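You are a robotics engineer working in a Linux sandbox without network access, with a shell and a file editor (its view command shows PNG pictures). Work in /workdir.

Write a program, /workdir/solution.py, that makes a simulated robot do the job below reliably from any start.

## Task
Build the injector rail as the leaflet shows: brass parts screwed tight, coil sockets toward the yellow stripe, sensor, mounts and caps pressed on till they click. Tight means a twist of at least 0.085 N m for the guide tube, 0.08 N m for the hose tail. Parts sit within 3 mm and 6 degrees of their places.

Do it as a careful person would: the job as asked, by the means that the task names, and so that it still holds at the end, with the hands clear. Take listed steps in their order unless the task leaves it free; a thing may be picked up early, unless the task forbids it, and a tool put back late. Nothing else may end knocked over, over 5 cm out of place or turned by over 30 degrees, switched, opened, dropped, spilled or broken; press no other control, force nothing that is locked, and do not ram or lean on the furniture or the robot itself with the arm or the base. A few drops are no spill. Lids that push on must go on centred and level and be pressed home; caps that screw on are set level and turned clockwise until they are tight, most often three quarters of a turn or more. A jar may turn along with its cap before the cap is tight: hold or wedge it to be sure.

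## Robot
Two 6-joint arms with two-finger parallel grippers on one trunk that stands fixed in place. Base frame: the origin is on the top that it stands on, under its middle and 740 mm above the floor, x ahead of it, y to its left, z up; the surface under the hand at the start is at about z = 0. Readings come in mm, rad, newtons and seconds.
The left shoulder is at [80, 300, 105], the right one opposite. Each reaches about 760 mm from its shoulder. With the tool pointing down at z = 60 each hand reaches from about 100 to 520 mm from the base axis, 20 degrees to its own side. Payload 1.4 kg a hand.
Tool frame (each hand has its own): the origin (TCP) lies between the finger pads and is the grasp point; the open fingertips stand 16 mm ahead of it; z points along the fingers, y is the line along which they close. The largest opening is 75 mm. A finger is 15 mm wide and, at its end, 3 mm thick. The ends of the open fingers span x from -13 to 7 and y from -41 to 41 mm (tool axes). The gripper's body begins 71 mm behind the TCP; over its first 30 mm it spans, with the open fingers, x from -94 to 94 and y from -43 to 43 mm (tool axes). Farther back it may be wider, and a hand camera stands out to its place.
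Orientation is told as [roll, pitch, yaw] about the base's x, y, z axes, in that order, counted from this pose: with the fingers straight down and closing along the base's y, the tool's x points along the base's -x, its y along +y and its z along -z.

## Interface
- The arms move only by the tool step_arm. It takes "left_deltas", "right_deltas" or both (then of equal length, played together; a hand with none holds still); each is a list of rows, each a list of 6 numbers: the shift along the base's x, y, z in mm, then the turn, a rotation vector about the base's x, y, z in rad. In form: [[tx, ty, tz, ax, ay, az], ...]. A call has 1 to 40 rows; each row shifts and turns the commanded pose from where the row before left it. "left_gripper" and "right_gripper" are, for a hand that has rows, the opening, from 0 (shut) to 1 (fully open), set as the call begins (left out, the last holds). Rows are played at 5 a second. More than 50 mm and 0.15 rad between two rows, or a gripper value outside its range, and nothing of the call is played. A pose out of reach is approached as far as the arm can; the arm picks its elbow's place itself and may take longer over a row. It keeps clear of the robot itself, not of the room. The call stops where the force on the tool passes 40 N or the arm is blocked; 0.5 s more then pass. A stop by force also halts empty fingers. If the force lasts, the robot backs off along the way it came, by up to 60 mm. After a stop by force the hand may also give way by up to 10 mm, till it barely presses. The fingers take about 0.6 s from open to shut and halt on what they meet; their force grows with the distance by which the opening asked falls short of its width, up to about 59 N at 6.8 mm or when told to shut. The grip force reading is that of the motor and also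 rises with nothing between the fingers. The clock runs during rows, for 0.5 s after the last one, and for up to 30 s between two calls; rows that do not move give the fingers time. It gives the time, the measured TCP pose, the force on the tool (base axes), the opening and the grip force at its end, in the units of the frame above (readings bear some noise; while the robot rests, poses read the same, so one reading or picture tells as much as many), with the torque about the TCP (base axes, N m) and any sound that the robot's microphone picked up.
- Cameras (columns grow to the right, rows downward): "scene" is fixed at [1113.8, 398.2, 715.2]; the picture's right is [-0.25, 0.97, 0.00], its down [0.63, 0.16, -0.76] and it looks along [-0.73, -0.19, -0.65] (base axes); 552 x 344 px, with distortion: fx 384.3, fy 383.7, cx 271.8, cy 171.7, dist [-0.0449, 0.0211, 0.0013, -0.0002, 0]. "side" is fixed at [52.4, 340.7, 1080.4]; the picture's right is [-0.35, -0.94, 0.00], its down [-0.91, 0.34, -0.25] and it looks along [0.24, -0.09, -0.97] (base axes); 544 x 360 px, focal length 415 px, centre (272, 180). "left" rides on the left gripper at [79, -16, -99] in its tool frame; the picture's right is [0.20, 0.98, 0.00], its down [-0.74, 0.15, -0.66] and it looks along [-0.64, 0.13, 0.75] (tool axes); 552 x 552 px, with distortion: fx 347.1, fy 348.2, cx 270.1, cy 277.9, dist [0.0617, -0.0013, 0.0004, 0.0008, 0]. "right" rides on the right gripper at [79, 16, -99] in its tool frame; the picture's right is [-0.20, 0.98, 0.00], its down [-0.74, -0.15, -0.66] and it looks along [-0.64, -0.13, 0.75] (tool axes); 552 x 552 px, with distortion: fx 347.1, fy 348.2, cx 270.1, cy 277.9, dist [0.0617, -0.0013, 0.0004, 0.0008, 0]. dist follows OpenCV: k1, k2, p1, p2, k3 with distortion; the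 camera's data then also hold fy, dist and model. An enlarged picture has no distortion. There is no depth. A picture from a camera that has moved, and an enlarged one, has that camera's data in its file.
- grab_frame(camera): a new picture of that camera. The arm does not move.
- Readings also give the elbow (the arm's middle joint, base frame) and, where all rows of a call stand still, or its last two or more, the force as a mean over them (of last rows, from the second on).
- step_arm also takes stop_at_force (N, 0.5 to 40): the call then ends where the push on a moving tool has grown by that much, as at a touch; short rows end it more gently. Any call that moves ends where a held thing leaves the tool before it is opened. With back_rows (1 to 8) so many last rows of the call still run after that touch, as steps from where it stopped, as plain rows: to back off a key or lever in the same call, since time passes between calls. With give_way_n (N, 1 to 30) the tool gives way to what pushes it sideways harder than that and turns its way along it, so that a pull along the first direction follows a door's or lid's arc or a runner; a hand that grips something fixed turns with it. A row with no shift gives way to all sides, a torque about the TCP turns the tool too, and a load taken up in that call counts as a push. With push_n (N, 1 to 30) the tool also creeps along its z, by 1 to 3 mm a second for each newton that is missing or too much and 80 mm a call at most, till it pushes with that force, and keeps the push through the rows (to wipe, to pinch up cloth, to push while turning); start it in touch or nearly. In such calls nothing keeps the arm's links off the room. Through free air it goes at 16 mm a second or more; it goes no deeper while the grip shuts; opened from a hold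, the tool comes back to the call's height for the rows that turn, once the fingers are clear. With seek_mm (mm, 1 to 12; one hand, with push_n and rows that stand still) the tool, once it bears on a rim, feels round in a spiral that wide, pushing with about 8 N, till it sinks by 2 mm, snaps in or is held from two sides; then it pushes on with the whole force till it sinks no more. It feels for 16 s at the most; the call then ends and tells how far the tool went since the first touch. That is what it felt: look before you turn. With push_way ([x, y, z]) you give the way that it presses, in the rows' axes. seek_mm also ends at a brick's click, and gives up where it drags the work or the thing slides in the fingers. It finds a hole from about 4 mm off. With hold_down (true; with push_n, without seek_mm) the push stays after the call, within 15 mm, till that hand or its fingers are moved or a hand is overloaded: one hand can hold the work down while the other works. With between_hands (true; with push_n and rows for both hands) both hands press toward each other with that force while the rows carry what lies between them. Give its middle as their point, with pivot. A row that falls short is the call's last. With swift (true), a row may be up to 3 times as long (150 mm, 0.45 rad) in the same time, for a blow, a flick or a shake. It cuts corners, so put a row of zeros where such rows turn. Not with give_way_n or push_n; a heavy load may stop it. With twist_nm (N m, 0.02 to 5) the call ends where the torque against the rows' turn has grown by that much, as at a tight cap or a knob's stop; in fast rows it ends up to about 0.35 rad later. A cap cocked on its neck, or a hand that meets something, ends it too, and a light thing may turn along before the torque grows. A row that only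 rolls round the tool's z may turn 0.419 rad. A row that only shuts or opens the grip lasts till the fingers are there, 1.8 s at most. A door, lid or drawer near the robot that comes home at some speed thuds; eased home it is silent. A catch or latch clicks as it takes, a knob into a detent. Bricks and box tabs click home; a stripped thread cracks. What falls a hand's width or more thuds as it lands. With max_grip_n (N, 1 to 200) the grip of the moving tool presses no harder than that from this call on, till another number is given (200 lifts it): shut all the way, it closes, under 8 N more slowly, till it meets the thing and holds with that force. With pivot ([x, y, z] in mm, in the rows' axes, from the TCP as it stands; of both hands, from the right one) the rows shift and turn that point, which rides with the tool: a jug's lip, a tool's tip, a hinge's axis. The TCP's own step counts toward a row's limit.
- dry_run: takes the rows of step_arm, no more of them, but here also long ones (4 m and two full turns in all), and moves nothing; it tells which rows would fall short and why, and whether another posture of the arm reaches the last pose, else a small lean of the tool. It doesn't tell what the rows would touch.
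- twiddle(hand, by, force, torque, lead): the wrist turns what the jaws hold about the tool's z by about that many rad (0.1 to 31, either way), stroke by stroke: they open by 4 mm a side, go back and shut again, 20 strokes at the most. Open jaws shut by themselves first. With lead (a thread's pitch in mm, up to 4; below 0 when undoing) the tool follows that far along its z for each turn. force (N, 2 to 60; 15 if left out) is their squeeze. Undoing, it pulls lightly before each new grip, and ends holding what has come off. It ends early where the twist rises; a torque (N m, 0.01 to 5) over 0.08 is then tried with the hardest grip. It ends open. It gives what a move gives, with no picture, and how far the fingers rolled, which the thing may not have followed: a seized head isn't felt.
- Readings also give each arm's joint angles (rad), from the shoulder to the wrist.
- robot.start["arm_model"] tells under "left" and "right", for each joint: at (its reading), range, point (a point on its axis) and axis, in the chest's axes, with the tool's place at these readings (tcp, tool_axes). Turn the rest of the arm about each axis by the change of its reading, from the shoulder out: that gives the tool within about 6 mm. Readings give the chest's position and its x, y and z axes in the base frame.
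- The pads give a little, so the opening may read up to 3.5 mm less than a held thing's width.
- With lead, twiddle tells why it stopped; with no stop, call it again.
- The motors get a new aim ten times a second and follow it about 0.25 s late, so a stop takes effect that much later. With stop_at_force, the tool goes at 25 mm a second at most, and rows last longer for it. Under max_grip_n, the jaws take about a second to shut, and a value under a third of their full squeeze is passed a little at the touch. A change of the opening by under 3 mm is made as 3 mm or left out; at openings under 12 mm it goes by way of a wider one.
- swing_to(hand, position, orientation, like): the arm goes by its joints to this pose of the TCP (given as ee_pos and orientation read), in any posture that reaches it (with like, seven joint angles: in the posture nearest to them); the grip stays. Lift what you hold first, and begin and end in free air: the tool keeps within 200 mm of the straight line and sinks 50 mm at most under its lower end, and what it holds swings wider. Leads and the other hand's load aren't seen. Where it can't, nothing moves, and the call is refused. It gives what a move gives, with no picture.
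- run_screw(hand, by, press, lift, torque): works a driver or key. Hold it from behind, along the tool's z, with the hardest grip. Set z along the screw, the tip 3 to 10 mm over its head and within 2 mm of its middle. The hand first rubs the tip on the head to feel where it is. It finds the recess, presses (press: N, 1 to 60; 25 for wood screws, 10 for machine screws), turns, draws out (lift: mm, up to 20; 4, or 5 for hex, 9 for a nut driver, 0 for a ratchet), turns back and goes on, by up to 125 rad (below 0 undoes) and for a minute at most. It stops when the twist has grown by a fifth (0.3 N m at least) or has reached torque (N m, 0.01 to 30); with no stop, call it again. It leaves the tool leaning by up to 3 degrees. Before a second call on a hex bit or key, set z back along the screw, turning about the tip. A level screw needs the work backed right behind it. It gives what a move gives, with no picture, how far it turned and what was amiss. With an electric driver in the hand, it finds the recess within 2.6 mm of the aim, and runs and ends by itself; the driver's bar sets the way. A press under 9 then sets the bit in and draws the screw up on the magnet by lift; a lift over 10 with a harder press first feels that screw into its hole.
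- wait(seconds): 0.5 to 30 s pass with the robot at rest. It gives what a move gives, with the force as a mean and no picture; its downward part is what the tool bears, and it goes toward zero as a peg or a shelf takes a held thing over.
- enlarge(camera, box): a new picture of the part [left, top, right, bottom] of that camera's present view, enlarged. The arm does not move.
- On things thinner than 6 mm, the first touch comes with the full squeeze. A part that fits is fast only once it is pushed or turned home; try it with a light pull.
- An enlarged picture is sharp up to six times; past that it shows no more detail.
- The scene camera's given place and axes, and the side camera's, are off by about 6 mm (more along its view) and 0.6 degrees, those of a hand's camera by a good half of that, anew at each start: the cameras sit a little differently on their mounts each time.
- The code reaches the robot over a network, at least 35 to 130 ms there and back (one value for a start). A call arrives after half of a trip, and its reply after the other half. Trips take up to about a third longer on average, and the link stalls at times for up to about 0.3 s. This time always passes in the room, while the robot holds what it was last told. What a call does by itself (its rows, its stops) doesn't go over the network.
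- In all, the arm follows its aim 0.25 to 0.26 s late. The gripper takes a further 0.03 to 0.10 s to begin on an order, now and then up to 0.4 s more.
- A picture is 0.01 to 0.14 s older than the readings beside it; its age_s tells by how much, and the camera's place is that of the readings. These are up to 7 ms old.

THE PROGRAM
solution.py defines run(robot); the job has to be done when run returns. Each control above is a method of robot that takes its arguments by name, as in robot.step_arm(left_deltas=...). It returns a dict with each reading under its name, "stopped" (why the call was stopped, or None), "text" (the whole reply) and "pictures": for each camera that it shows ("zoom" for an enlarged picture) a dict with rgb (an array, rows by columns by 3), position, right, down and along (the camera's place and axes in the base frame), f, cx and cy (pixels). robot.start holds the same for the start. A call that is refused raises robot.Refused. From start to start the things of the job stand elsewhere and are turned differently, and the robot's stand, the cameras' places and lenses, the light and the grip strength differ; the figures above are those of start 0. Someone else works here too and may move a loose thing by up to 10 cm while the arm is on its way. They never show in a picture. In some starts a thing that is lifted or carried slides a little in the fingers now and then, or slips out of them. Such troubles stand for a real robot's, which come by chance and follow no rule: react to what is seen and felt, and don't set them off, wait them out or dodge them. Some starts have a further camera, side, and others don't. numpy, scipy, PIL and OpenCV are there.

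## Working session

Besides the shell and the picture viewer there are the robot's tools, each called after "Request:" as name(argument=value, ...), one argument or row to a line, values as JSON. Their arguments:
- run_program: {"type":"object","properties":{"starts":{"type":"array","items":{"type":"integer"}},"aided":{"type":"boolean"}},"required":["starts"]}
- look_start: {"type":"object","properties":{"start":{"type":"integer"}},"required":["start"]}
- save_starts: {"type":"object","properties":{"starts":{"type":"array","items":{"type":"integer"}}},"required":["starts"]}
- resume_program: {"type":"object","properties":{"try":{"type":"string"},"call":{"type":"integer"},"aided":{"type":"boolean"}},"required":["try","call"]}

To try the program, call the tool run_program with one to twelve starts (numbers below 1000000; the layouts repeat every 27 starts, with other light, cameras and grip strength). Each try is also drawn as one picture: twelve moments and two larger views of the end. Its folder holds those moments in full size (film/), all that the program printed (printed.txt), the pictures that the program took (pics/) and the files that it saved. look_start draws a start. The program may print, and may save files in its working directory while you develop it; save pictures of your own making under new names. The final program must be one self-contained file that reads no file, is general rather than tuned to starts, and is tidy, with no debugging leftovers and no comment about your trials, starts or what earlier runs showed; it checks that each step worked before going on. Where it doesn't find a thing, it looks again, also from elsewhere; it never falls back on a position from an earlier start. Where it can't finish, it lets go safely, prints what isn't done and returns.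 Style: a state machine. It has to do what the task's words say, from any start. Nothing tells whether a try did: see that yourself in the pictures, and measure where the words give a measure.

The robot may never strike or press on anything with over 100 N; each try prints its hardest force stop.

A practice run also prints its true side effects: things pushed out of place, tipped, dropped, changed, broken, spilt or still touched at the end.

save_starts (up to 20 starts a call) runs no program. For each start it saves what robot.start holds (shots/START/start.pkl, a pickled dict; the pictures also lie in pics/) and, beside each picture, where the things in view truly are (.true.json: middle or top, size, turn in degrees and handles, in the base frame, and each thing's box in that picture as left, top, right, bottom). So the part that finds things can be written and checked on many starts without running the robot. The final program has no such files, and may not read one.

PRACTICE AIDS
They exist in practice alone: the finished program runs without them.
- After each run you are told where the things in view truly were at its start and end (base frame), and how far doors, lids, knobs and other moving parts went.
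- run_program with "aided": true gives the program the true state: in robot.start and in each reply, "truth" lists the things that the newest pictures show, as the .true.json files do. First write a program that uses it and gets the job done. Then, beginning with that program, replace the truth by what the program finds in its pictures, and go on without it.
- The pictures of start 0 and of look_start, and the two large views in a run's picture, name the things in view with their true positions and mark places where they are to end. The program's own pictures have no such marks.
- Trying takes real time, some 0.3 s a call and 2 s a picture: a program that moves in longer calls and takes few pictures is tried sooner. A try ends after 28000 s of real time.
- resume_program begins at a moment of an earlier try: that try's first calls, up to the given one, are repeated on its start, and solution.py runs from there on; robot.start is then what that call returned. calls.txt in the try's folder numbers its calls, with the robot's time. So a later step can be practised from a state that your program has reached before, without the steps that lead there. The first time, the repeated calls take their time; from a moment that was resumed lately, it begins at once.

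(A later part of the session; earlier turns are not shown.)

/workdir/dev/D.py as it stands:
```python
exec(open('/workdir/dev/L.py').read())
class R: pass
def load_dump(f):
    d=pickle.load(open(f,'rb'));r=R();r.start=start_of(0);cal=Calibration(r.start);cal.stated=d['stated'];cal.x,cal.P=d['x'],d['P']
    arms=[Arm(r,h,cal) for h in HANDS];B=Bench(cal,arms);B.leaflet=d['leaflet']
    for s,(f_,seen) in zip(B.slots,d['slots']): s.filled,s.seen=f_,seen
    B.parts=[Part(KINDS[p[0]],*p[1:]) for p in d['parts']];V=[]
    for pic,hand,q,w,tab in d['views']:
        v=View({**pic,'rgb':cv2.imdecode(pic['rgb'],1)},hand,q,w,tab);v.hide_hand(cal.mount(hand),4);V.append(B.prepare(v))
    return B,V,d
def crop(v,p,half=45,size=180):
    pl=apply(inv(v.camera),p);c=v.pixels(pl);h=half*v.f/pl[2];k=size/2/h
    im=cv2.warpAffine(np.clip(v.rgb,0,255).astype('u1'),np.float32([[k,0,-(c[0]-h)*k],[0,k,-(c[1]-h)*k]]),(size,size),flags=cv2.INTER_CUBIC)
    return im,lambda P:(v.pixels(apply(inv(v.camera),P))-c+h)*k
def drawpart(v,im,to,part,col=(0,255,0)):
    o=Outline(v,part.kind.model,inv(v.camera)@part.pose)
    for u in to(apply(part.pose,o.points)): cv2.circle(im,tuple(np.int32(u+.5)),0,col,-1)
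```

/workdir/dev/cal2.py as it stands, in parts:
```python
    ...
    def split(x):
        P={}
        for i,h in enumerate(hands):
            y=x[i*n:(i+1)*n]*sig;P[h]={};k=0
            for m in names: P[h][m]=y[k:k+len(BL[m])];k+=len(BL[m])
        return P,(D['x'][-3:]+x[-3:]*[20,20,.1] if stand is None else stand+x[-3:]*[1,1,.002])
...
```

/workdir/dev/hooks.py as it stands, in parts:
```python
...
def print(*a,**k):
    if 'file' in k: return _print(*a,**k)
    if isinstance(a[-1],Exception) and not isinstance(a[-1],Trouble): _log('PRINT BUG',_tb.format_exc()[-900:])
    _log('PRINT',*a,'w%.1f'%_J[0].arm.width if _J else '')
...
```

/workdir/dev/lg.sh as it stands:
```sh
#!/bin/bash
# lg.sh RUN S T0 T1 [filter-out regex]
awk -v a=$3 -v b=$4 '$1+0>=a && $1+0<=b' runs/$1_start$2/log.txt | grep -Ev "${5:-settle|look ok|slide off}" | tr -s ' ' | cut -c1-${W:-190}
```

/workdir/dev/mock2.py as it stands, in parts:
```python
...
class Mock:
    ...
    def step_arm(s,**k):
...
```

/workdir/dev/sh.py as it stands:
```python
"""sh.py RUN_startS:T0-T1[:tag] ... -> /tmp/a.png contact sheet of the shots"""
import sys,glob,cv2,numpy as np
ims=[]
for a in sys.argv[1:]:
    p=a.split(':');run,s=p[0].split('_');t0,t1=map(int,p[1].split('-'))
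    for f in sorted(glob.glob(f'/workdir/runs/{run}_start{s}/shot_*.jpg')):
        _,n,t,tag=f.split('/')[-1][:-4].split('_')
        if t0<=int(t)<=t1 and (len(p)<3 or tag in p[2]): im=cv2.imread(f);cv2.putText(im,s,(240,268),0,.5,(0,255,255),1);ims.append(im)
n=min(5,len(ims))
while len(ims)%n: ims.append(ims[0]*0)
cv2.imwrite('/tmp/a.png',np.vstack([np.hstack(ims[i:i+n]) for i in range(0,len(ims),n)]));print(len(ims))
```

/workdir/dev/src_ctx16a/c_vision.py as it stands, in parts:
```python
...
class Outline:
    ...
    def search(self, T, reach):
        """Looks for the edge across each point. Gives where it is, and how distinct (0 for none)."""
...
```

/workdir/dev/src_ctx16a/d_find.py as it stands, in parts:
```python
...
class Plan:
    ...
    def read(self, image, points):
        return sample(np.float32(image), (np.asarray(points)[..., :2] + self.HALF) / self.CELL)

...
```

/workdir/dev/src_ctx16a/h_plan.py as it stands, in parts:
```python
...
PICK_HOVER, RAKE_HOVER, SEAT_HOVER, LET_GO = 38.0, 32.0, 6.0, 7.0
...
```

```bash
cd /workdir && grep -n "PRINT\|nudge\|DRAW\|MAKE_WAY\|SEARCH" runs/046_start158/log.txt | cut -c1-150 | head -50
```

```text
230: 420.9 PRINT Trouble: the arm was stopped: stopped in row 4 (left hand): the held thing left the tool; the commanded pose is now the measured one 
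250: 435.5   nudge left tip[ 16.9 -29.2  16.8] ax[ 3.2 -5.6 -7.7] way[-30.  52.   0.] lack 0 r 435
251: 460.8 DRAW_NEARER #269 
459: 912.9   nudge left tip[33.2 27.9 16.8] ax[ 6.6  5.5 -5.2] way[-91.9 -77.1   0. ] lack 0 r 678
460: 923.3 DRAW_NEARER #482 
471: 942.3 SEARCH #493 
542:1078.3 PRINT Trouble: the guide tube is not in its place w24.1
546:1078.3 SEARCH #578 
577:1177.1 SEARCH #634 
590:1251.1 SEARCH #681 
621:1376.5 SEARCH #738 
625:1420.3 SEARCH #767 
656:1560.1 SEARCH #824 
660:1601.0 SEARCH #853 
691:1748.6 SEARCH #910 
695:1790.6 SEARCH #939 
726:1928.7 SEARCH #997 
730:1972.4 SEARCH #1026 
761:2109.2 SEARCH #1083 
765:2152.0 SEARCH #1112 
796:2306.6 SEARCH #1172 
800:2348.9 SEARCH #1201 
831:2484.2 SEARCH #1259 
835:2527.0 SEARCH #1288 
866:2676.3 SEARCH #1346 
870:2719.3 SEARCH #1375 
901:2860.8 SEARCH #1434 
905:2903.1 SEARCH #1463 
936:3050.5 SEARCH #1521 
937:3050.5 PRINT Trouble: too many attempts at the guide tube w0.0
943:3052.2 PRINT Not done: the guide tube at +63 mm along the rail w0.0
944:3052.2 PRINT Not done: the mount at -104 mm along the rail w0.0
945:3052.2 PRINT Not done: the mount at +104 mm along the rail w0.0
946:3052.2 PRINT Not done: the sensor at -104 mm along the rail w0.0
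947:3052.2 PRINT Not done: the hose tail at +104 mm along the rail w0.0
948:3052.2 PRINT Not done: the coil at -63 mm along the rail w0.0
949:3052.2 PRINT Not done: the coil at -21 mm along the rail w0.0
950:3052.2 PRINT Not done: the coil at +21 mm along the rail w0.0
951:3052.2 PRINT Not done: the coil at +63 mm along the rail w0.0
952:3052.2 PRINT Not done: the cap at -63 mm along the rail w0.0
953:3052.2 PRINT Not done: the cap at -21 mm along the rail w0.0
954:3052.2 PRINT Not done: the cap at +21 mm along the rail w0.0
955:3052.2 PRINT Not done: the cap at +63 mm along the rail w0.0
```

```bash
cd /workdir && W=200 dev/lg.sh 046 158 975 1085
```

```text
 975.7 loose guide tube lying [139. 315.2 7.3] sup 0.96 lying d[0.2 1.1 1.1] z-1.9 dyaw 0
 975.7 PICK #514 
 981.8 held ['0.78', '0.78'] w15.9 was p[21.4 -0. -9.3] ax[-40.3 0. 40.7] now p[ 21.6 -0.2 -10. ] ax[-38.6 0.1 42.3]
 981.8 amend cost 0.4 tilt 138 -> ('lying', array([-80. , 260. , 10.3]))
 981.8 SET_DOWN #520 
 986.2 held ['0.87', '0.92'] w15.9 was p[ 21.6 -0.2 -10. ] ax[-38.6 0.1 42.3] now p[ 21.8 -0.3 -10.6] ax[-37.5 0.5 43.4]
 993.1 PLAN #528 
 993.1 plan guide tube lying [-80. 260. 10.3] score 1.00 left cost 16.5 tilt -49 open 35 -> ('upright', array([-80., 260., 24.]))
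 993.1 APPROACH #528 
1001.6 loose guide tube lying [-80. 260. 10.3] sup 0.72 lying d[ 1. -1.5 0.7] z0.7 dyaw -1
1001.6 PICK #530 
1008.4 held ['0.69', '0.74'] w15.9 was p[-22.3 0. 31.3] ax[ 43.4 -0. -37.4] now p[-22.2 0.2 32. ] ax[ 41.8 -0.7 -39.2]
1008.4 amend cost 1.5 tilt -47 -> ('upright', array([-80., 260., 24.]))
1008.4 SET_DOWN #537 
1015.4 held ['0.74', '0.75'] w15.9 was p[-22.2 0.2 32. ] ax[ 41.8 -0.7 -39.2] now p[-22. 0.6 31.8] ax[ 41.7 -1.4 -39.3]
1021.3 PLAN #544 
1021.3 plan guide tube upright [-80. 260. 24.] score 1.00 left cost 3.2 tilt -0 open 35 -> slot
1021.3 APPROACH #544 
1024.8 loose guide tube upright [-80. 260. 24.] sup 0.87 upright d[ 1.8 1.6 -0. ] z-0.0 dyaw -20
1024.8 PICK #546 
1031.3 held ['0.83', '0.86'] w15.9 was p[ 0.1 0. 39.3] ax[ -0.1 -0. -57.3] now p[-0.3 0.1 39. ] ax[ 0.3 -0.5 -57.3]
1031.3 amend cost 3.1 tilt -0 -> slot
1031.3 ALIGN #553 
1035.1 held ['0.92', '0.92'] w15.9 was p[-0.3 0.1 39. ] ax[ 0.3 -0.5 -57.3] now p[-0.5 0.2 39.1] ax[ 0.6 -0.5 -57.3]
1038.5 foot [-0.5 -0.2 28.6] ax [0.1 0.1]
1038.5 INSERT #560 
1040.5 #561 step_arm {'push_n': 3} F [0.8 0. 0.4] M [-2. 5. 0.] w 15.9 tcp [396.8 377.1 89.4] | 
1042.4 #562 step_arm {'push_n': 3} F [3.4 1.4 3.7] M [ 7. 14. 1.] w 15.9 tcp [396.5 376.9 83.9] | 
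1044.4 #563 step_arm {'push_n': 3} F [1.4 1.5 5.5] M [9. 5. 4.] w 15.9 tcp [396.6 377. 83.9] | 
1061.4 #564 step_arm {'push_n': 6, 'seek_mm': 4} F [1.2 0. 8.2] M [ 4. 15. 13.] w 15.9 tcp [396.8 379.2 82.3] | the left tool went since the first touch: [0.8, -0.4, -0.7]
1063.4 #565 step_arm {'push_n': 3} F [-3.1 -0.7 6.4] M [-6. 8. -1.] w 15.9 tcp [396.9 378.6 82.4] | 
1065.4 #566 step_arm {'push_n': 3} F [-3.2 -1.5 6.2] M [-7. 10. 0.] w 15.9 tcp [396.9 378.6 82.5] | 
1065.4 foot [ 1.2 -0.1 4.8] ax [-1.1 2.2]
1065.4 LET_GO #566 
1071.0 CHECK #571 guide tube 63
1071.0 seated guide tube NONE sup 0.00 len 60
1073.9 seated guide tube NONE sup 0.06 len 70
1078.3 seated guide tube NONE sup 0.00 len 0
1078.3 PRINT Trouble: the guide tube is not in its place w24.1
1078.3 PUT_BACK #578 
1078.3 BACK_OFF #578 
1078.3 FIND #578 guide tube 63
1078.3 SEARCH #578 
1078.3 COMB #578 
```

```bash
cd /workdir && python dev/sh.py 046_158:1000-1085 && echo ok; W=200 dev/lg.sh 046 355 1590 1680 | head -40
```

```text
15
ok
1597.7 CHECK #896 coil -21
1597.7 seated coil p[-0.5 0.2 -2.3] ax[-1.5 0.1 57.3] yaw 0.5 sup 0.71 len 96
1597.7 FIND #898 coil 21
1602.0 look no rail
1602.0 loose coil upright [122.9 294.6 13.5] sup 0.75 upright d[ 4. -0.4 -7. ] z-7.0 dyaw -8
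1602.0 PLAN #901 
1602.0 plan coil upright [126.8 294.2 6.4] score 0.75 left cost 9.4 tilt 30 open 48 -> slot
1602.0 APPROACH #901 
1607.5 loose coil upright [126.8 294.2 6.4] sup 0.73 upright d[0.1 0.1 2.5] z-4.6 dyaw -1
1607.5 PICK #903 
1617.4 held ['0.83', '0.82'] w28.8 was p[10.6 -0. 25.3] ax[-28.8 0. -49.6] now p[11.6 0.2 25.7] ax[-29.1 0.1 -49.3]
1617.4 amend cost 2.6 tilt 31 -> slot
1617.4 ALIGN #913 
1621.5 look REJ sup 0.93 len 32 sur 1.4
1621.5 held ['0.67', '0.67'] w28.8 was p[11.6 0.2 25.7] ax[-29.1 0.1 -49.3] now p[11.5 0.2 25.8] ax[-29.1 0.3 -49.4]
1626.0 foot [ 0.1 0. 39. ] ax [ 0.1 -0.1]
1626.0 INSERT #922 
1628.1 #923 step_arm {'push_n': 3} F [1.1 0. 1. ] M [ 2. 5. -1.] w 28.8 tcp [326.6 436.1 99.3] | 
1630.1 #924 step_arm {'push_n': 3} F [-0.7 1.7 0.5] M [-4. 3. -1.] w 28.8 tcp [327.4 436.3 78.5] | 
1632.1 #925 step_arm {'push_n': 3} F [1.1 0.8 5. ] M [-3. 16. 0.] w 28.8 tcp [327. 436.3 75.6] | 
1632.1 foot [ 1.3 -0.1 -1.3] ax [-0.6 -0.3]
1632.1 LET_GO #925 
1635.8 CHECK #928 coil 21
1635.8 look REJ sup 0.92 len 22 sur 0.8
1635.8 seated coil p[-0.8 -0.5 -1.5] ax[-0.2 -0.3 57.3] yaw -0.1 sup 0.69 len 97
1635.8 FIND #930 coil 63
1640.2 look no rail
1640.2 loose coil upright [309.5 288.9 13.5] sup 0.67 upright d[ 6.3 0.4 -8. ] z-8.0 dyaw -55
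1640.2 PLAN #933 
1640.2 plan coil upright [315.8 289.3 5.5] score 0.67 None
1640.2 plan coil upright [315.8 289.3 5.5] score 0.67 None
1640.2 plan coil upright [315.8 289.3 5.5] score 0.67 None
1640.2 plan coil upright [315.8 289.3 5.5] score 0.67 None
1640.2 REACH_BEHIND #933 
1640.2 nudge None
1640.2 MAKE_WAY #933 
1640.2 nudge None
1640.2 nudge None
1640.2 nudge None
1640.2 nudge None
```

View /tmp/a.png

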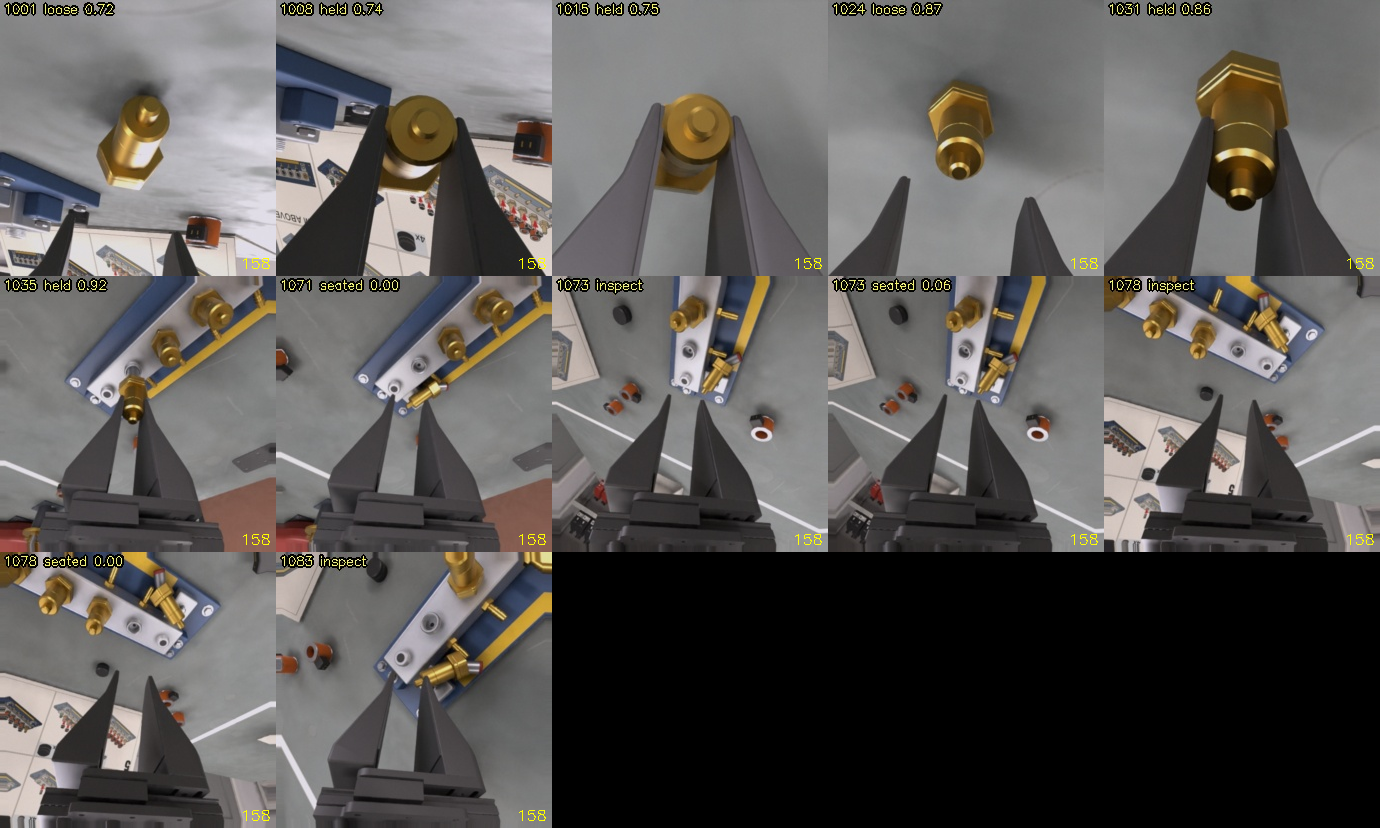

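View /workdir/runs/046_start158/film.png

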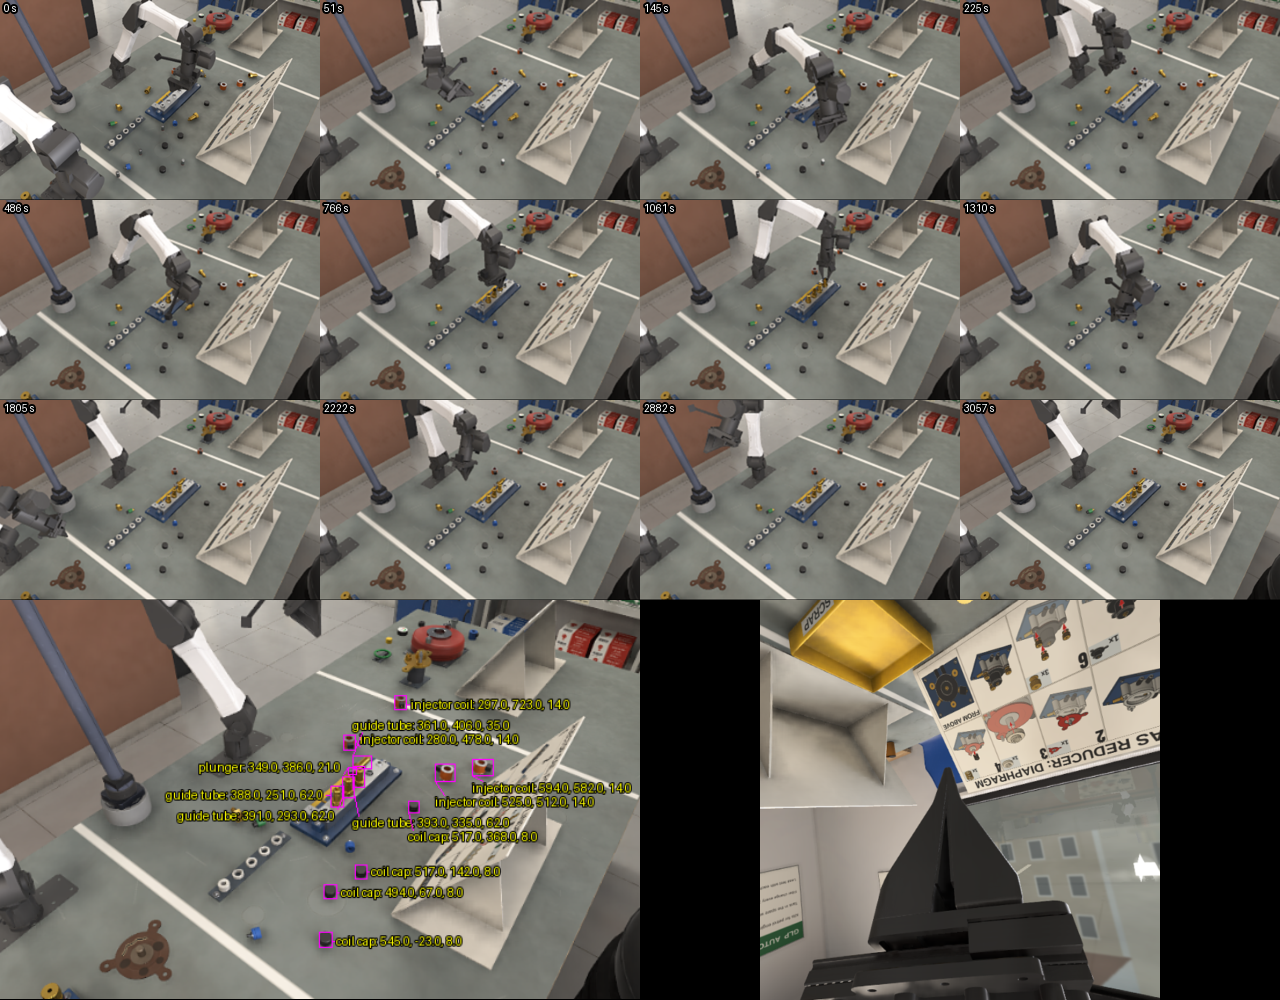

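```bash
cd /workdir && W=200 dev/lg.sh 046 158 1035 1072 "zzzz" | grep -v "#56[1-6]"; ls runs/046_start158 | grep -v "shot_\|^d_" ; sed -n 558,574p runs/046_start158/calls.txt | cut -c1-260; ls runs/046_start158/film | head -30
```

```text
1035.1 look ok sup 0.64 len 198 sur 1.3
1035.1 held ['0.92', '0.92'] w15.9 was p[-0.3 0.1 39. ] ax[ 0.3 -0.5 -57.3] now p[-0.5 0.2 39.1] ax[ 0.6 -0.5 -57.3]
1038.5 settle 0.7
1038.5 foot [-0.5 -0.2 28.6] ax [0.1 0.1]
1038.5 INSERT #560 
1065.4 foot [ 1.2 -0.1 4.8] ax [-1.1 2.2]
1069.2 slide off [ 5.6 7.3 -6.4]
1070.2 slide off [ 2.8 4. -2.8]
1071.0 settle 2.2
1071.0 CHECK #571 guide tube 63
1071.0 look ok sup 0.59 len 201 sur 0.9
1071.0 seated guide tube NONE sup 0.00 len 60
calls.txt
film
film.png
log.txt
pics
printed.txt
shots
solution.py
558 1036.9 s step_arm
559 1037.7 s step_arm
560 1038.5 s step_arm
561 1040.5 s step_arm
562 1042.4 s step_arm
563 1044.4 s step_arm
564 1061.4 s step_arm
565 1063.4 s step_arm
566 1065.4 s step_arm
567 1066.4 s step_arm
568 1067.6 s step_arm
569 1069.2 s step_arm
570 1070.2 s step_arm
571 1071.0 s step_arm
572 1071.0 s grab_frame
573 1073.9 s step_arm
574 1074.0 s grab_frame
00_0s.png
01_51s.png
02_145s.png
03_225s.png
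04_486s.png
05_766s.png
06_1061s.png
07_1310s.png
08_1805s.png
09_2222s.png
10_2882s.png
11_3057s.png
```

```bash
cd /workdir && cat dev/seeks.py; python dev/seeks.py 038 039 040 041 046 2>&1 | tail -40; cat dev/resume.py | head -60
```

```text
import sys, glob, re
for run in sys.argv[1:]:
    for d in sorted(glob.glob(f'runs/{run}_start*')):
        try: L = open(d+'/log.txt').read().splitlines()
        except Exception: continue
        kind = None
        for i, l in enumerate(L):
            m = re.search(r'(FIND|CHECK) #\d+ (.*) -?\d+', l)
            if m: kind = m.group(2)
            if 'seek_mm' in l:
                went = re.search(r'touch: (\[.*?\])', l)
                why = l.split('hand):')[-1][:60] if 'stopped' in l else '-'
                foot = next((x for x in L[i:i+14] if ' foot ' in x), '')
                nxt = next((x.split()[1] for x in L[i:i+30] if re.search(r' (LET_GO|ALIGN|PUT_BACK) ', x)), '')
                seat = ''
                if nxt == 'LET_GO':
                    S = [x for x in L[i:i+40] if 'seated' in x][:3]
                    seat = ' '.join('N' if 'NONE' in x else 'ok' for x in S)
                print(d[5:], l.split()[0], kind, went and went.group(1), '|', why, '|', ' '.join(foot.split()[2:]).split('ax')[0], nxt, seat)
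040_start139 1551.0 coil [2.7, 0.9, -27.8] |  it sank and bears again, or is held from two sides; the com | [ 3. 1.5 -2.5]  LET_GO ok ok
040_start139 1661.2 coil [1.1, 2.2, -27.6] |  it sank and bears again, or is held from two sides; the com | [-0.5 2.7 -2.8]  LET_GO ok ok
040_start156 1140.0 mount [1.1, 1.1, -7.1] |  it sank and bears again, or is held from two sides; the com | [ 2.4 0.7 -2.1]  LET_GO ok
041_start142 756.4 guide tube [0.4, 0.5, -0.1] | - | [ 0.4 -1.8 6.4]  LET_GO ok
041_start143 375.9 guide tube [0.6, 0.6, 0.1] | - | [ 2.3 -1.6 6. ]  LET_GO ok
041_start143 1661.1 coil [2.8, 2.3, -27.9] |  it sank and bears again, or is held from two sides; the com | [ 1.3 1.4 -1.8]  LET_GO ok
041_start144 1152.5 mount [0.5, -0.2, -5.1] | - | [ 1.9 0.7 -1.8]  LET_GO ok ok
041_start145 426.3 guide tube [0.3, -0.3, -0.1] | - | [0.8 0.5 6.8]  LET_GO ok
041_start146 332.7 guide tube [0.1, -0.4, -0.1] | - | [ 1.6 -2.1 6.1]  LET_GO ok
041_start146 1405.4 sensor [5.9, 0.4, -0.7] | - | [ 6.8 -1.6 9. ]  ALIGN 
041_start148 673.7 guide tube [0.0, 0.2, -1.4] | - | [-1.9 2.4 3.8]  LET_GO ok
041_start151 1656.6 cap [2.3, 1.3, -7.7] |  it sank and bears again, or is held from two sides; the com | [ 1.7 0.8 -1.5]  LET_GO ok ok
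041_start165 155.9 plunger [0.9, -1.6, -7.9] |  it sank and bears again, or is held from two sides; the com | [-2.5 -2.3 -2.5]  LET_GO ok
041_start192 145.0 plunger [2.0, -1.0, -8.2] |  it sank and bears again, or is held from two sides; the com | [-1.6 -2.9 -3.7]  LET_GO ok
046_start152 193.4 plunger [2.4, -1.0, -8.1] |  it sank and bears again, or is held from two sides; the com | [ 3. -1.8 -1.3]  LET_GO ok
046_start152 1215.5 mount [0.6, 0.6, -5.3] |  it sank and bears again, or is held from two sides; the com | [ 2. 1. -1.]  LET_GO ok ok
046_start152 1273.3 sensor [-1.2, 0.8, -7.8] |  it sank and bears again, or is held from two sides; the com | [2. 1.1 0.4]  LET_GO ok ok
046_start152 1880.1 cap [1.5, 0.8, -5.9] |  it sank and bears again, or is held from two sides; the com | [ 2. 1.4 -0.2]  LET_GO ok ok
046_start155 906.4 guide tube [-1.0, 1.3, -4.3] | - | [-1. 1.8 1.4]  LET_GO ok
046_start155 1571.4 coil [-0.1, 2.6, -27.8] |  it sank and bears again, or is held from two sides; the com | [ 0.4 2.4 -1.9]  LET_GO ok ok
046_start155 1658.6 coil [3.2, 0.8, -21.9] |  it sank and bears again, or is held from two sides; the com | [ 1.8 0.4 37.4]  ALIGN 
046_start158 766.0 guide tube [0.4, 0.6, -0.4] | - | [1.4 1.1 5.3]  LET_GO ok
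046_start158 1061.4 guide tube [0.8, -0.4, -0.7] | - | [ 1.2 -0.1 4.8]  LET_GO N N N
046_start354 126.2 plunger [3.6, -1.5, -8.1] |  it sank and bears again, or is held from two sides; the com | [-0.6 -5.8 -2.1]  LET_GO N ok
046_start354 789.7 plunger [-0.2, -0.1, 0.0] | - | [-2.4 -0.3 6.4]  ALIGN 
046_start354 824.5 plunger [0.0, 0.0, 0.0] | - | [ 0. -0.2 6.9]  ALIGN 
046_start354 851.0 plunger [-1.8, 0.6, -7.5] |  it sank and bears again, or is held from two sides; the com | [-1.5 1.9 -3.8]  LET_GO ok
046_start354 1944.0 mount [-0.8, 0.1, -4.6] |  it sank and bears again, or is held from two sides; the com | [ 3.2 -0.1 -0.4]  LET_GO ok ok
046_start354 2175.6 sensor [-0.3, 0.6, -7.0] |  it sank and bears again, or is held from two sides; the com | [-4.6 2.1 -2.6]  LET_GO ok ok
046_start354 3369.0 coil [-0.2, -2.4, -27.9] |  it sank and bears again, or is held from two sides; the com | [-2.8 0.7 -3.4]  LET_GO ok ok
046_start355 1221.2 mount [1.7, 1.8, -8.0] |  it sank and bears again, or is held from two sides; the com | [ 1.9 1.1 -2.4]  LET_GO ok ok
046_start355 1530.2 coil [-0.4, 2.4, -27.7] |  it sank and bears again, or is held from two sides; the com | [-0.5 2.4 -2.5]  LET_GO ok ok
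046_start358 112.5 plunger [0.2, 0.1, 0.1] | - | [ 1. 2.6 12.7]  ALIGN 
046_start358 1149.0 mount [0.5, 0.2, -5.1] | - | [ 1.4 -1.7 -1.5]  LET_GO ok ok
046_start364 159.9 plunger [0.4, -0.3, -0.1] | - | [ 4.8 2.4 10.2]  ALIGN 
046_start374 976.6 guide tube [0.8, -0.4, -0.3] | - | [ 2.2 -0.1 4.3]  LET_GO ok
046_start381 127.8 plunger [1.8, -1.0, -7.9] |  it sank and bears again, or is held from two sides; the com | [-1.4 -3.9 -2.5]  LET_GO ok ok
046_start381 178.6 plunger [2.7, -2.3, -8.3] |  it sank and bears again, or is held from two sides; the com | [-2.8 -3.3 -3.6]  LET_GO ok
046_start381 1890.8 mount [0.5, 0.1, -0.9] |  it sank and bears again, or is held from two sides; the com | [-0.7 0.3 -2.5]  LET_GO ok
046_start381 2620.0 coil [1.9, 3.4, -27.5] |  it sank and bears again, or is held from two sides; the com | [ 3.8 -2.2 -2.4]  LET_GO ok N ok

# ---- resume from a dump
def _restore(job,f):
    d=_pk.load(open(f,'rb'));B=job.bench;c=job.calibration;c.stated=d['stated'];c.x,c.P=d['x'],d['P'];B.leaflet=d['leaflet']
    for s,(f_,seen) in zip(B.slots,d['slots']): s.filled,s.seen,s.done,s.fast=f_,seen,f_,f_
    B.parts=[Part(KINDS[p[0]],*p[1:]) for p in d['parts']]
    import glob
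    for a in job.arms:
        for g in sorted(glob.glob(_os.path.dirname(f)+'/d_*update*.pkl')):
            v=_pk.load(open(g,'rb'))['views'][0]
            if v[1]==a.hand and g<f: a.table=v[4];a.awake=a.calibrated=True;job.robot.start.setdefault('pictures',{})[a.hand]={**v[0],'rgb':np.zeros((552,552,3))};break
        a.parked=norm(a.q-park_posture(a.hand))<.2
        if not a.parked: job.arm=a
stated_mount=lambda *a:np.eye(4)
def _setup(job):
    import glob
    t=job.robot.start['t'];_T[0]=t;cfg=eval(open('/workdir/dev/resume.txt').read())
    run,_,si,state=min(cfg,key=lambda c:abs(c[1]-t))
    f=[g for g in sorted(glob.glob('/workdir/runs/%s/d_*.pkl'%run)) if int(g.split('/')[-1][2:6])<=t+.5][-1];_restore(job,f)
    job.slot=job.bench.slots[si];job.slot.done=job.slot.fast=False;job.bench.fallen.add(job.slot.kind)
    for s in job.bench.slots:
        if s is not job.slot and not s.done: s.effort=99
    job.reviewed=True;job.start=lambda:getattr(job,state);job.finish=lambda:None
```

```bash
cd /workdir && cat > dev/letgo.py <<'E'
import sys, glob, re, collections, numpy as np
S=collections.defaultdict(list)
for run in sys.argv[1:]:
    for d in sorted(glob.glob(f'runs/{run}_start*')):
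        try: L = open(d+'/log.txt').read().splitlines()
        except Exception: continue
        kind=None;seek='none'
        for i,l in enumerate(L):
            m = re.search(r'(FIND|CHECK) #\d+ (.*) -?\d+', l)
            if m: kind = m.group(2)
            if ' INSERT ' in l: seek='none'
            if 'seek_mm' in l: seek='stop' if 'stopped' in l else 'timeout'
            if ' LET_GO ' in l:
                off=np.zeros(3)
                if 'slide off' in L[i+1]: off=np.array(re.search(r'\[(.*)\]',L[i+1]).group(1).split(),float)
                S[seek].append((np.hypot(*off[:2]),d[5:],l.split()[0],kind,off))
for k,v in S.items():
    a=np.array([x[0] for x in v]);print(k,len(a),np.percentile(a,[25,50,75,90,97,100]).round(1))
    for x in sorted(v,key=lambda x:-x[0])[:10]: print('   %.1f'%x[0],*x[1:])
E
python dev/letgo.py 038 039 040 041 046
```

```text
none 1066 [0.  0.  0.  1.2 2.4 4.9]
   4.9 046_start152 2309.6 cap [-1.1 -4.8  3.4]
   3.9 046_start153 830.3 guide tube [-3.8 -1.  -2. ]
   3.8 046_start381 3247.2 cap [1.6 3.4 4. ]
   3.6 046_start364 1082.6 mount [-3.6 -0.5 -3.4]
   3.6 041_start142 1813.0 coil [-3.6  0.2 -3.2]
   3.5 046_start354 3454.1 cap [0.2 3.5 4.8]
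   3.5 039_start123 1430.5 coil [-3.5 -0.1 -3.8]
   3.3 040_start139 1784.9 coil [-2.3 -2.4 -2.6]
   3.2 040_start133 1198.7 mount [-2.6  1.9 -3.2]
   3.2 046_start356 222.3 guide tube [-2.1 -2.4 -5.7]
stop 47 [0.  0.  0.  0.8 1.3 1.4]
   1.4 038_start111 3761.7 coil [ 0.1  1.4 -4.8]
   1.4 046_start152 1275.2 sensor [-0.4  1.3 -4.7]
   1.2 046_start354 1945.9 mount [-1.   0.7 -8.1]
   1.1 046_start354 2177.6 sensor [  1.1  -0.2 -15.1]
   0.9 039_start124 188.2 plunger [-0.9 -0.3 -3.9]
   0.7 046_start355 1223.3 mount [-0.4  0.6 -4.8]
   0.6 046_start152 1882.1 cap [ 0.6  0.1 -4.6]
   0.5 040_start138 7567.3 cap [ 0.1  0.5 -4.2]
   0.4 039_start131 1269.4 sensor [-0.1 -0.4 -6.1]
   0.0 038_start108 1444.0 mount [0. 0. 0.]
timeout 27 [ 3.2  4.7  8.3 13.9 15.5 17.9]
   17.9 039_start121 668.6 guide tube [12.4 12.9 -9.6]
   14.9 046_start155 908.4 guide tube [10.1 10.9 -7.3]
   14.4 038_start117 887.3 guide tube [-11.8   8.2  -9.7]
   13.5 039_start131 1650.4 coil [-12.7   4.6 -11.9]
   11.3 040_start139 724.2 guide tube [ 6.9  9.  -9.2]
   9.2 046_start158 1065.4 guide tube [ 5.6  7.3 -6.4]
   8.4 041_start143 379.9 guide tube [ 5.4  6.4 -6.2]
   8.2 038_start111 2517.9 sensor [ -4.    7.2 -40.9]
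   7.6 041_start148 675.8 guide tube [ 6.5  4.  -5.7]
   5.7 041_start142 760.4 guide tube [ 4.2  3.9 -6.1]
```

```bash
cd /workdir && cat > solution.py <<'E'
import numpy as np
def show(tag, r):
    extra=[l for l in r['text'].split('\n') if not l.startswith(('t:','left_','right_','chest','left joints allow','right joints allow','truth'))]
    print(tag, r['t'], r['left_ee_pos'], r['left_contact_force'], r['left_gripper_width'], r.get('stopped'), '|', ' '.join(extra)[:200])
def run(robot):
    show('start', robot.start)
    show('touch', robot.step_arm(left_deltas=[[0,0,-1.5,0,0,0]]*5, stop_at_force=0.5))
    show('wait', robot.step_arm(left_deltas=[[0,0,0,0,0,0]]*2))
    show('open', robot.step_arm(left_deltas=[[0,0,0,0,0,0]], left_gripper=24/75))
    show('rise', robot.step_arm(left_deltas=[[0,0,9,0,0,0]]*5))
    robot.grab_frame(camera='left')
E
cat dev/far.py; ls runs/046_start355 | grep "d_16"
```

```text
exec(open('/workdir/dev/D.py').read())
for a in sys.argv[1:]:
    r,t=a.split(':');f=sorted(glob.glob('/workdir/runs/%s_start%s/d_%04d_loose.pkl'%(*r.split('_'),int(t))))[0]
    B,V,d=load_dump(f)[:3]
    k,st,pl=d['extra']
    p=Part(KINDS[k],st,pl);p=recognise(V[0],p,[(p.kind,'upright'),(p.kind,'lying')],[]);B.enter(p)
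    B.arms[0].leeway=10;P=Planner(B,B.arms,p,B.slots[0],True)
    for i in range(4):
        t0=time.time();n=P.nudge()
        print(a,P.kind.name,P.part.stance,P.part.centre.round(),n and ('r %.0f'%norm((P.part.centre-n[0].shoulder)[:2]),n[0].hand,n[1][:3,2]*10,n[2].round(),round(norm(n[3]))),'%ds'%(time.time()-t0))
        if n and P.part is p: break
        if n: B.forget(P.part);B.enter(Part(P.kind,P.part.stance,shift(*n[2]*.85)@P.part.place));P=Planner(B,B.arms,p,B.slots[0],True)
        else:
            o=P.hindrance()
            if o is None: break
            P=Planner(B,B.arms,o,B.slots[0],True);m=P.move_aside()
            if m: print('   aside',o.kind.name,o.centre.round(),m.arm.hand,round(m.cost),m.result.centre.round());B.forget(o);B.enter(m.result);P=Planner(B,B.arms,p,B.slots[0],True)
d_1602_loose.pkl
d_1602_update1.pkl
d_1607_loose.pkl
d_1635_seated.pkl
d_1640_loose.pkl
d_1640_update1.pkl
d_1669_update1.pkl
d_1677_loose.pkl
d_1677_update1.pkl
```

Request:
resume_program(
  try="046_start158",
  call=564,
)

```text
start 158: the program ran to its end; ended at 1066 s after 5 calls; force stops 0; side effects: none; picture: runs/047_start158/film.png
truly, at the start (base frame, mm): plunger middle [431.0, -130.0, 13.0], turned -32.0 degrees; injector coil middle [280.0, 478.0, 14.0], turned 41.0 degrees; plunger middle [440.0, 132.0, 13.0], turned -166.0 degrees; injector coil middle [594.0, 582.0, 14.0], turned 98.0 degrees; plunger middle [589.0, 39.0, 13.0], turned -22.0 degrees; injector coil middle [297.0, 723.0, 14.0], turned 41.0 degrees; plunger middle [438.0, -11.0, 13.0], turned 86.0 degrees; injector coil middle [525.0, 512.0, 14.0], turned -100.0 degrees; guide tube middle [509.0, 252.0, 10.0], turned -112.0 degrees; coil cap middle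 [494.0, 67.0, 8.0], turned -106.0 degrees; guide tube middle [405.0, 546.0, 10.0], turned -27.0 degrees; coil cap middle [517.0, 368.0, 8.0], turned -141.0 degrees; guide tube middle [249.0, 294.0, 10.0], turned 107.0 degrees; coil cap middle [517.0, 142.0, 8.0], turned -157.0 degrees; guide tube middle [619.0, 685.0, 10.0], turned 47.0 degrees; coil cap middle [545.0, -23.0, 8.0], turned 143.0 degrees
truly, at the end (base frame, mm): plunger middle [396.0, 377.0, 51.0], turned 41.0 degrees; injector coil middle [280.0, 478.0, 14.0], turned 41.0 degrees; plunger middle [388.0, 251.0, 51.0], turned 121.0 degrees; injector coil middle [594.0, 582.0, 14.0], turned 98.0 degrees; plunger middle [393.0, 335.0, 51.0], turned 26.0 degrees; injector coil middle [297.0, 723.0, 14.0], turned 41.0 degrees; plunger middle [391.0, 293.0, 51.0], turned -117.0 degrees; injector coil middle [525.0, 512.0, 14.0], turned -100.0 degrees; guide tube middle [391.0, 293.0, 62.0], turned 157.0 degrees; coil cap middle [494.0, 67.0, 8.0], turned -106.0 degrees; guide tube middle [393.0, 335.0, 62.0], turned -104.0 degrees; coil cap middle [517.0, 368.0, 8.0], turned -141.0 degrees; guide tube middle [388.0, 251.0, 62.0], turned 117.0 degrees; coil cap middle [517.0, 142.0, 8.0], turned -157.0 degrees; guide tube middle [395.0, 377.0, 66.0], turned 106.0 degrees; coil cap middle [545.0, -23.0, 8.0], turned 143.0 degrees
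start 1061.4 [396.8, 379.1, 82.6] [1.0, 0.5, 8.7] 15.9 None | the left tool went since the first touch: [0.8, -0.4, -0.7]
touch 1062.1 [395.6, 376.5, 83.5] [-0.3, -0.4, 0.4] 15.9 stopped in row 1 (left hand): the force on the tool changed by as much as was asked; the commanded pose now lies on the row's line, as far along as the tool got | stopped in row 1 (left hand): the force on the tool changed by as much as was asked; the commanded pose now lies on the row's line, as far along as the tool got
wait 1063.1 [395.6, 376.6, 83.4] [-0.4, 0.3, 1.2] 15.9 None | 
open 1064.5 [394.7, 376.1, 83.3] [-0.1, -0.6, 0.1] 24.1 None | 
rise 1066.1 [397.6, 377.5, 124.1] [3.7, -0.1, 0.6] 24.1 None |
```

```bash
cd /workdir && cat > solution.py <<'E'
import numpy as np
def show(tag, r):
    print(tag, r['t'], r['left_ee_pos'], np.round(np.array(r['left_orientation'])*57.3,1), r['left_contact_force'], r['left_gripper_width'], (r.get('stopped') or '')[-60:])
def run(robot):
    show('start', robot.start)
    show('wait', robot.step_arm(left_deltas=[[0,0,0,0,0,0]]*2))
    show('up', robot.step_arm(left_deltas=[[0,0,4,0,0,0]]*2))
    show('open', robot.step_arm(left_deltas=[[0,0,0,0,0,0]], left_gripper=40/75))
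    show('rise', robot.step_arm(left_deltas=[[0,0,9,0,0,0]]*5))
    show('rise', robot.step_arm(left_deltas=[[0,0,9,0,0,0]]*2))
E
```

```text
(no output)
```

Request:
resume_program(
  try="046_start158",
  call=564,
)

```text
start 158: the program ran to its end; ended at 1067 s after 5 calls; force stops 0; side effects: none; picture: runs/048_start158/film.png
truly, at the start (base frame, mm): plunger middle [431.0, -130.0, 13.0], turned -32.0 degrees; injector coil middle [280.0, 478.0, 14.0], turned 41.0 degrees; plunger middle [440.0, 132.0, 13.0], turned -166.0 degrees; injector coil middle [594.0, 582.0, 14.0], turned 98.0 degrees; plunger middle [589.0, 39.0, 13.0], turned -22.0 degrees; injector coil middle [297.0, 723.0, 14.0], turned 41.0 degrees; plunger middle [438.0, -11.0, 13.0], turned 86.0 degrees; injector coil middle [525.0, 512.0, 14.0], turned -100.0 degrees; guide tube middle [509.0, 252.0, 10.0], turned -112.0 degrees; coil cap middle [494.0, 67.0, 8.0], turned -106.0 degrees; guide tube middle [405.0, 546.0, 10.0], turned -27.0 degrees; coil cap middle [517.0, 368.0, 8.0], turned -141.0 degrees; guide tube middle [249.0, 294.0, 10.0], turned 107.0 degrees; coil cap middle [517.0, 142.0, 8.0], turned -157.0 degrees; guide tube middle [619.0, 685.0, 10.0], turned 47.0 degrees; coil cap middle [545.0, -23.0, 8.0], turned 143.0 degrees
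truly, at the end (base frame, mm): injector coil middle [280.0, 478.0, 14.0], turned 41.0 degrees; injector coil middle [594.0, 582.0, 14.0], turned 98.0 degrees; injector coil middle [297.0, 723.0, 14.0], turned 41.0 degrees; injector coil middle [525.0, 512.0, 14.0], turned -100.0 degrees; guide tube middle [391.0, 293.0, 62.0], turned 157.0 degrees; coil cap middle [494.0, 67.0, 8.0], turned -106.0 degrees; guide tube middle [393.0, 335.0, 62.0], turned -104.0 degrees; coil cap middle [517.0, 368.0, 8.0], turned -141.0 degrees; guide tube middle [388.0, 251.0, 62.0], turned 117.0 degrees; coil cap middle [517.0, 142.0, 8.0], turned -157.0 degrees; guide tube middle [395.0, 377.0, 66.0], turned 179.0 degrees; coil cap middle [545.0, -23.0, 8.0], turned 143.0 degrees; hose tail middle [210.0, 124.0, 10.0], turned 154.0 degrees; temperature sensor middle [257.0, 38.0, 9.0], turned 53.0 degrees; rubber mount middle [463.0, 187.0, 10.0], turned -53.0 degrees; rubber mount middle [437.0, -89.0, 10.0], turned 55.0 degrees
start 1061.4 [396.8, 379.1, 82.6] [ -0.3   2.6 122.6] [1.0, 0.5, 8.7] 15.9 
wait 1062.4 [397.0, 378.6, 82.5] [ -0.3   2.5 122.5] [-1.8, -1.3, 7.6] 15.9 
up 1063.4 [397.3, 378.9, 82.9] [1.000e-01 2.500e+00 1.226e+02] [-4.0, -2.7, 3.5] 15.9 
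open 1064.8 [402.0, 385.7, 81.2] [ -1.8   1.  122.6] [-2.2, -1.2, 1.3] 40.0 
rise 1066.4 [403.1, 386.0, 118.8] [ -1.3   0.9 122.8] [-2.4, -2.0, -1.2] 40.0 
rise 1067.4 [403.4, 385.1, 137.3] [ -1.3   0.9 122.9] [-5.5, -2.4, -4.5] 40.0
```

```bash
cd /workdir && W=170 dev/lg.sh 039 121 640 675 "zzzz" | tail -14; grep -h -o "; the commanded pose[a-z ',]*" runs/046*/log.txt | sort | uniq -c; cat dev/D.py | head -40
```

```text
 645.7 #382 step_arm {'push_n': 3} F [ 1.3 -0.1 0.5] M [-1. 3. 1.] w 15.9 tcp [347.4 451.1 87.5] | 
 647.6 #383 step_arm {'push_n': 3} F [2.2 1.5 4.3] M [11. 4. -4.] w 15.9 tcp [346.7 450.9 84.1] | 
 649.6 #384 step_arm {'push_n': 3} F [1.2 1.7 5.1] M [ 7. -3. 0.] w 15.9 tcp [346.6 450.9 84. ] | 
 666.6 #385 step_arm {'push_n': 6, 'seek_mm': 4} F [-4.2 -3.1 8.7] M [10. -5. 4.] w 15.9 tcp [347.9 454.1 78.2] | the left tool went since the first touch: [1.2, 1.8, -5.
 668.6 #386 step_arm {'push_n': 3} F [-4.4 -5.3 6.9] M [26. 0. 5.] w 15.9 tcp [347.9 454.1 78.4] | 
 668.6 foot [-0.4 1.1 1.4] ax [1. 2.]
 668.6 LET_GO #386 
 672.1 slide off [12.4 12.9 -9.6]
 673.5 slide off [ 1.3 2.8 -2.7]
 673.5 settle 4.2
 673.5 CHECK #390 guide tube 21
 673.5 look ok sup 0.81 len 200 sur 1.8
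 673.5 seated guide tube p[ 0. -0.4 3.8] ax[ 0.2 0.6 57.3] yaw 40.1 sup 1.00 len 56
 673.5 SCREW #391 
     78 ; the commanded pose is now the measured one
     58 ; the commanded pose is now the measured one 
      3 ; the commanded pose is now the measured one w
exec(open('/workdir/dev/L.py').read())
class R: pass
def load_dump(f):
    d=pickle.load(open(f,'rb'));r=R();r.start=start_of(0);cal=Calibration(r.start);cal.stated=d['stated'];cal.x,cal.P=d['x'],d['P']
    arms=[Arm(r,h,cal) for h in HANDS];B=Bench(cal,arms);B.leaflet=d['leaflet']
    for s,(f_,seen) in zip(B.slots,d['slots']): s.filled,s.seen=f_,seen
    B.parts=[Part(KINDS[p[0]],*p[1:]) for p in d['parts']];V=[]
    for pic,hand,q,w,tab in d['views']:
        v=View({**pic,'rgb':cv2.imdecode(pic['rgb'],1)},hand,q,w,tab);v.hide_hand(cal.mount(hand),4);V.append(B.prepare(v))
    return B,V,d
def crop(v,p,half=45,size=180):
    pl=apply(inv(v.camera),p);c=v.pixels(pl);h=half*v.f/pl[2];k=size/2/h
    im=cv2.warpAffine(np.clip(v.rgb,0,255).astype('u1'),np.float32([[k,0,-(c[0]-h)*k],[0,k,-(c[1]-h)*k]]),(size,size),flags=cv2.INTER_CUBIC)
    return im,lambda P:(v.pixels(apply(inv(v.camera),P))-c+h)*k
def drawpart(v,im,to,part,col=(0,255,0)):
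    o=Outline(v,part.kind.model,inv(v.camera)@part.pose)
    for u in to(apply(part.pose,o.points)): cv2.circle(im,tuple(np.int32(u+.5)),0,col,-1)
```

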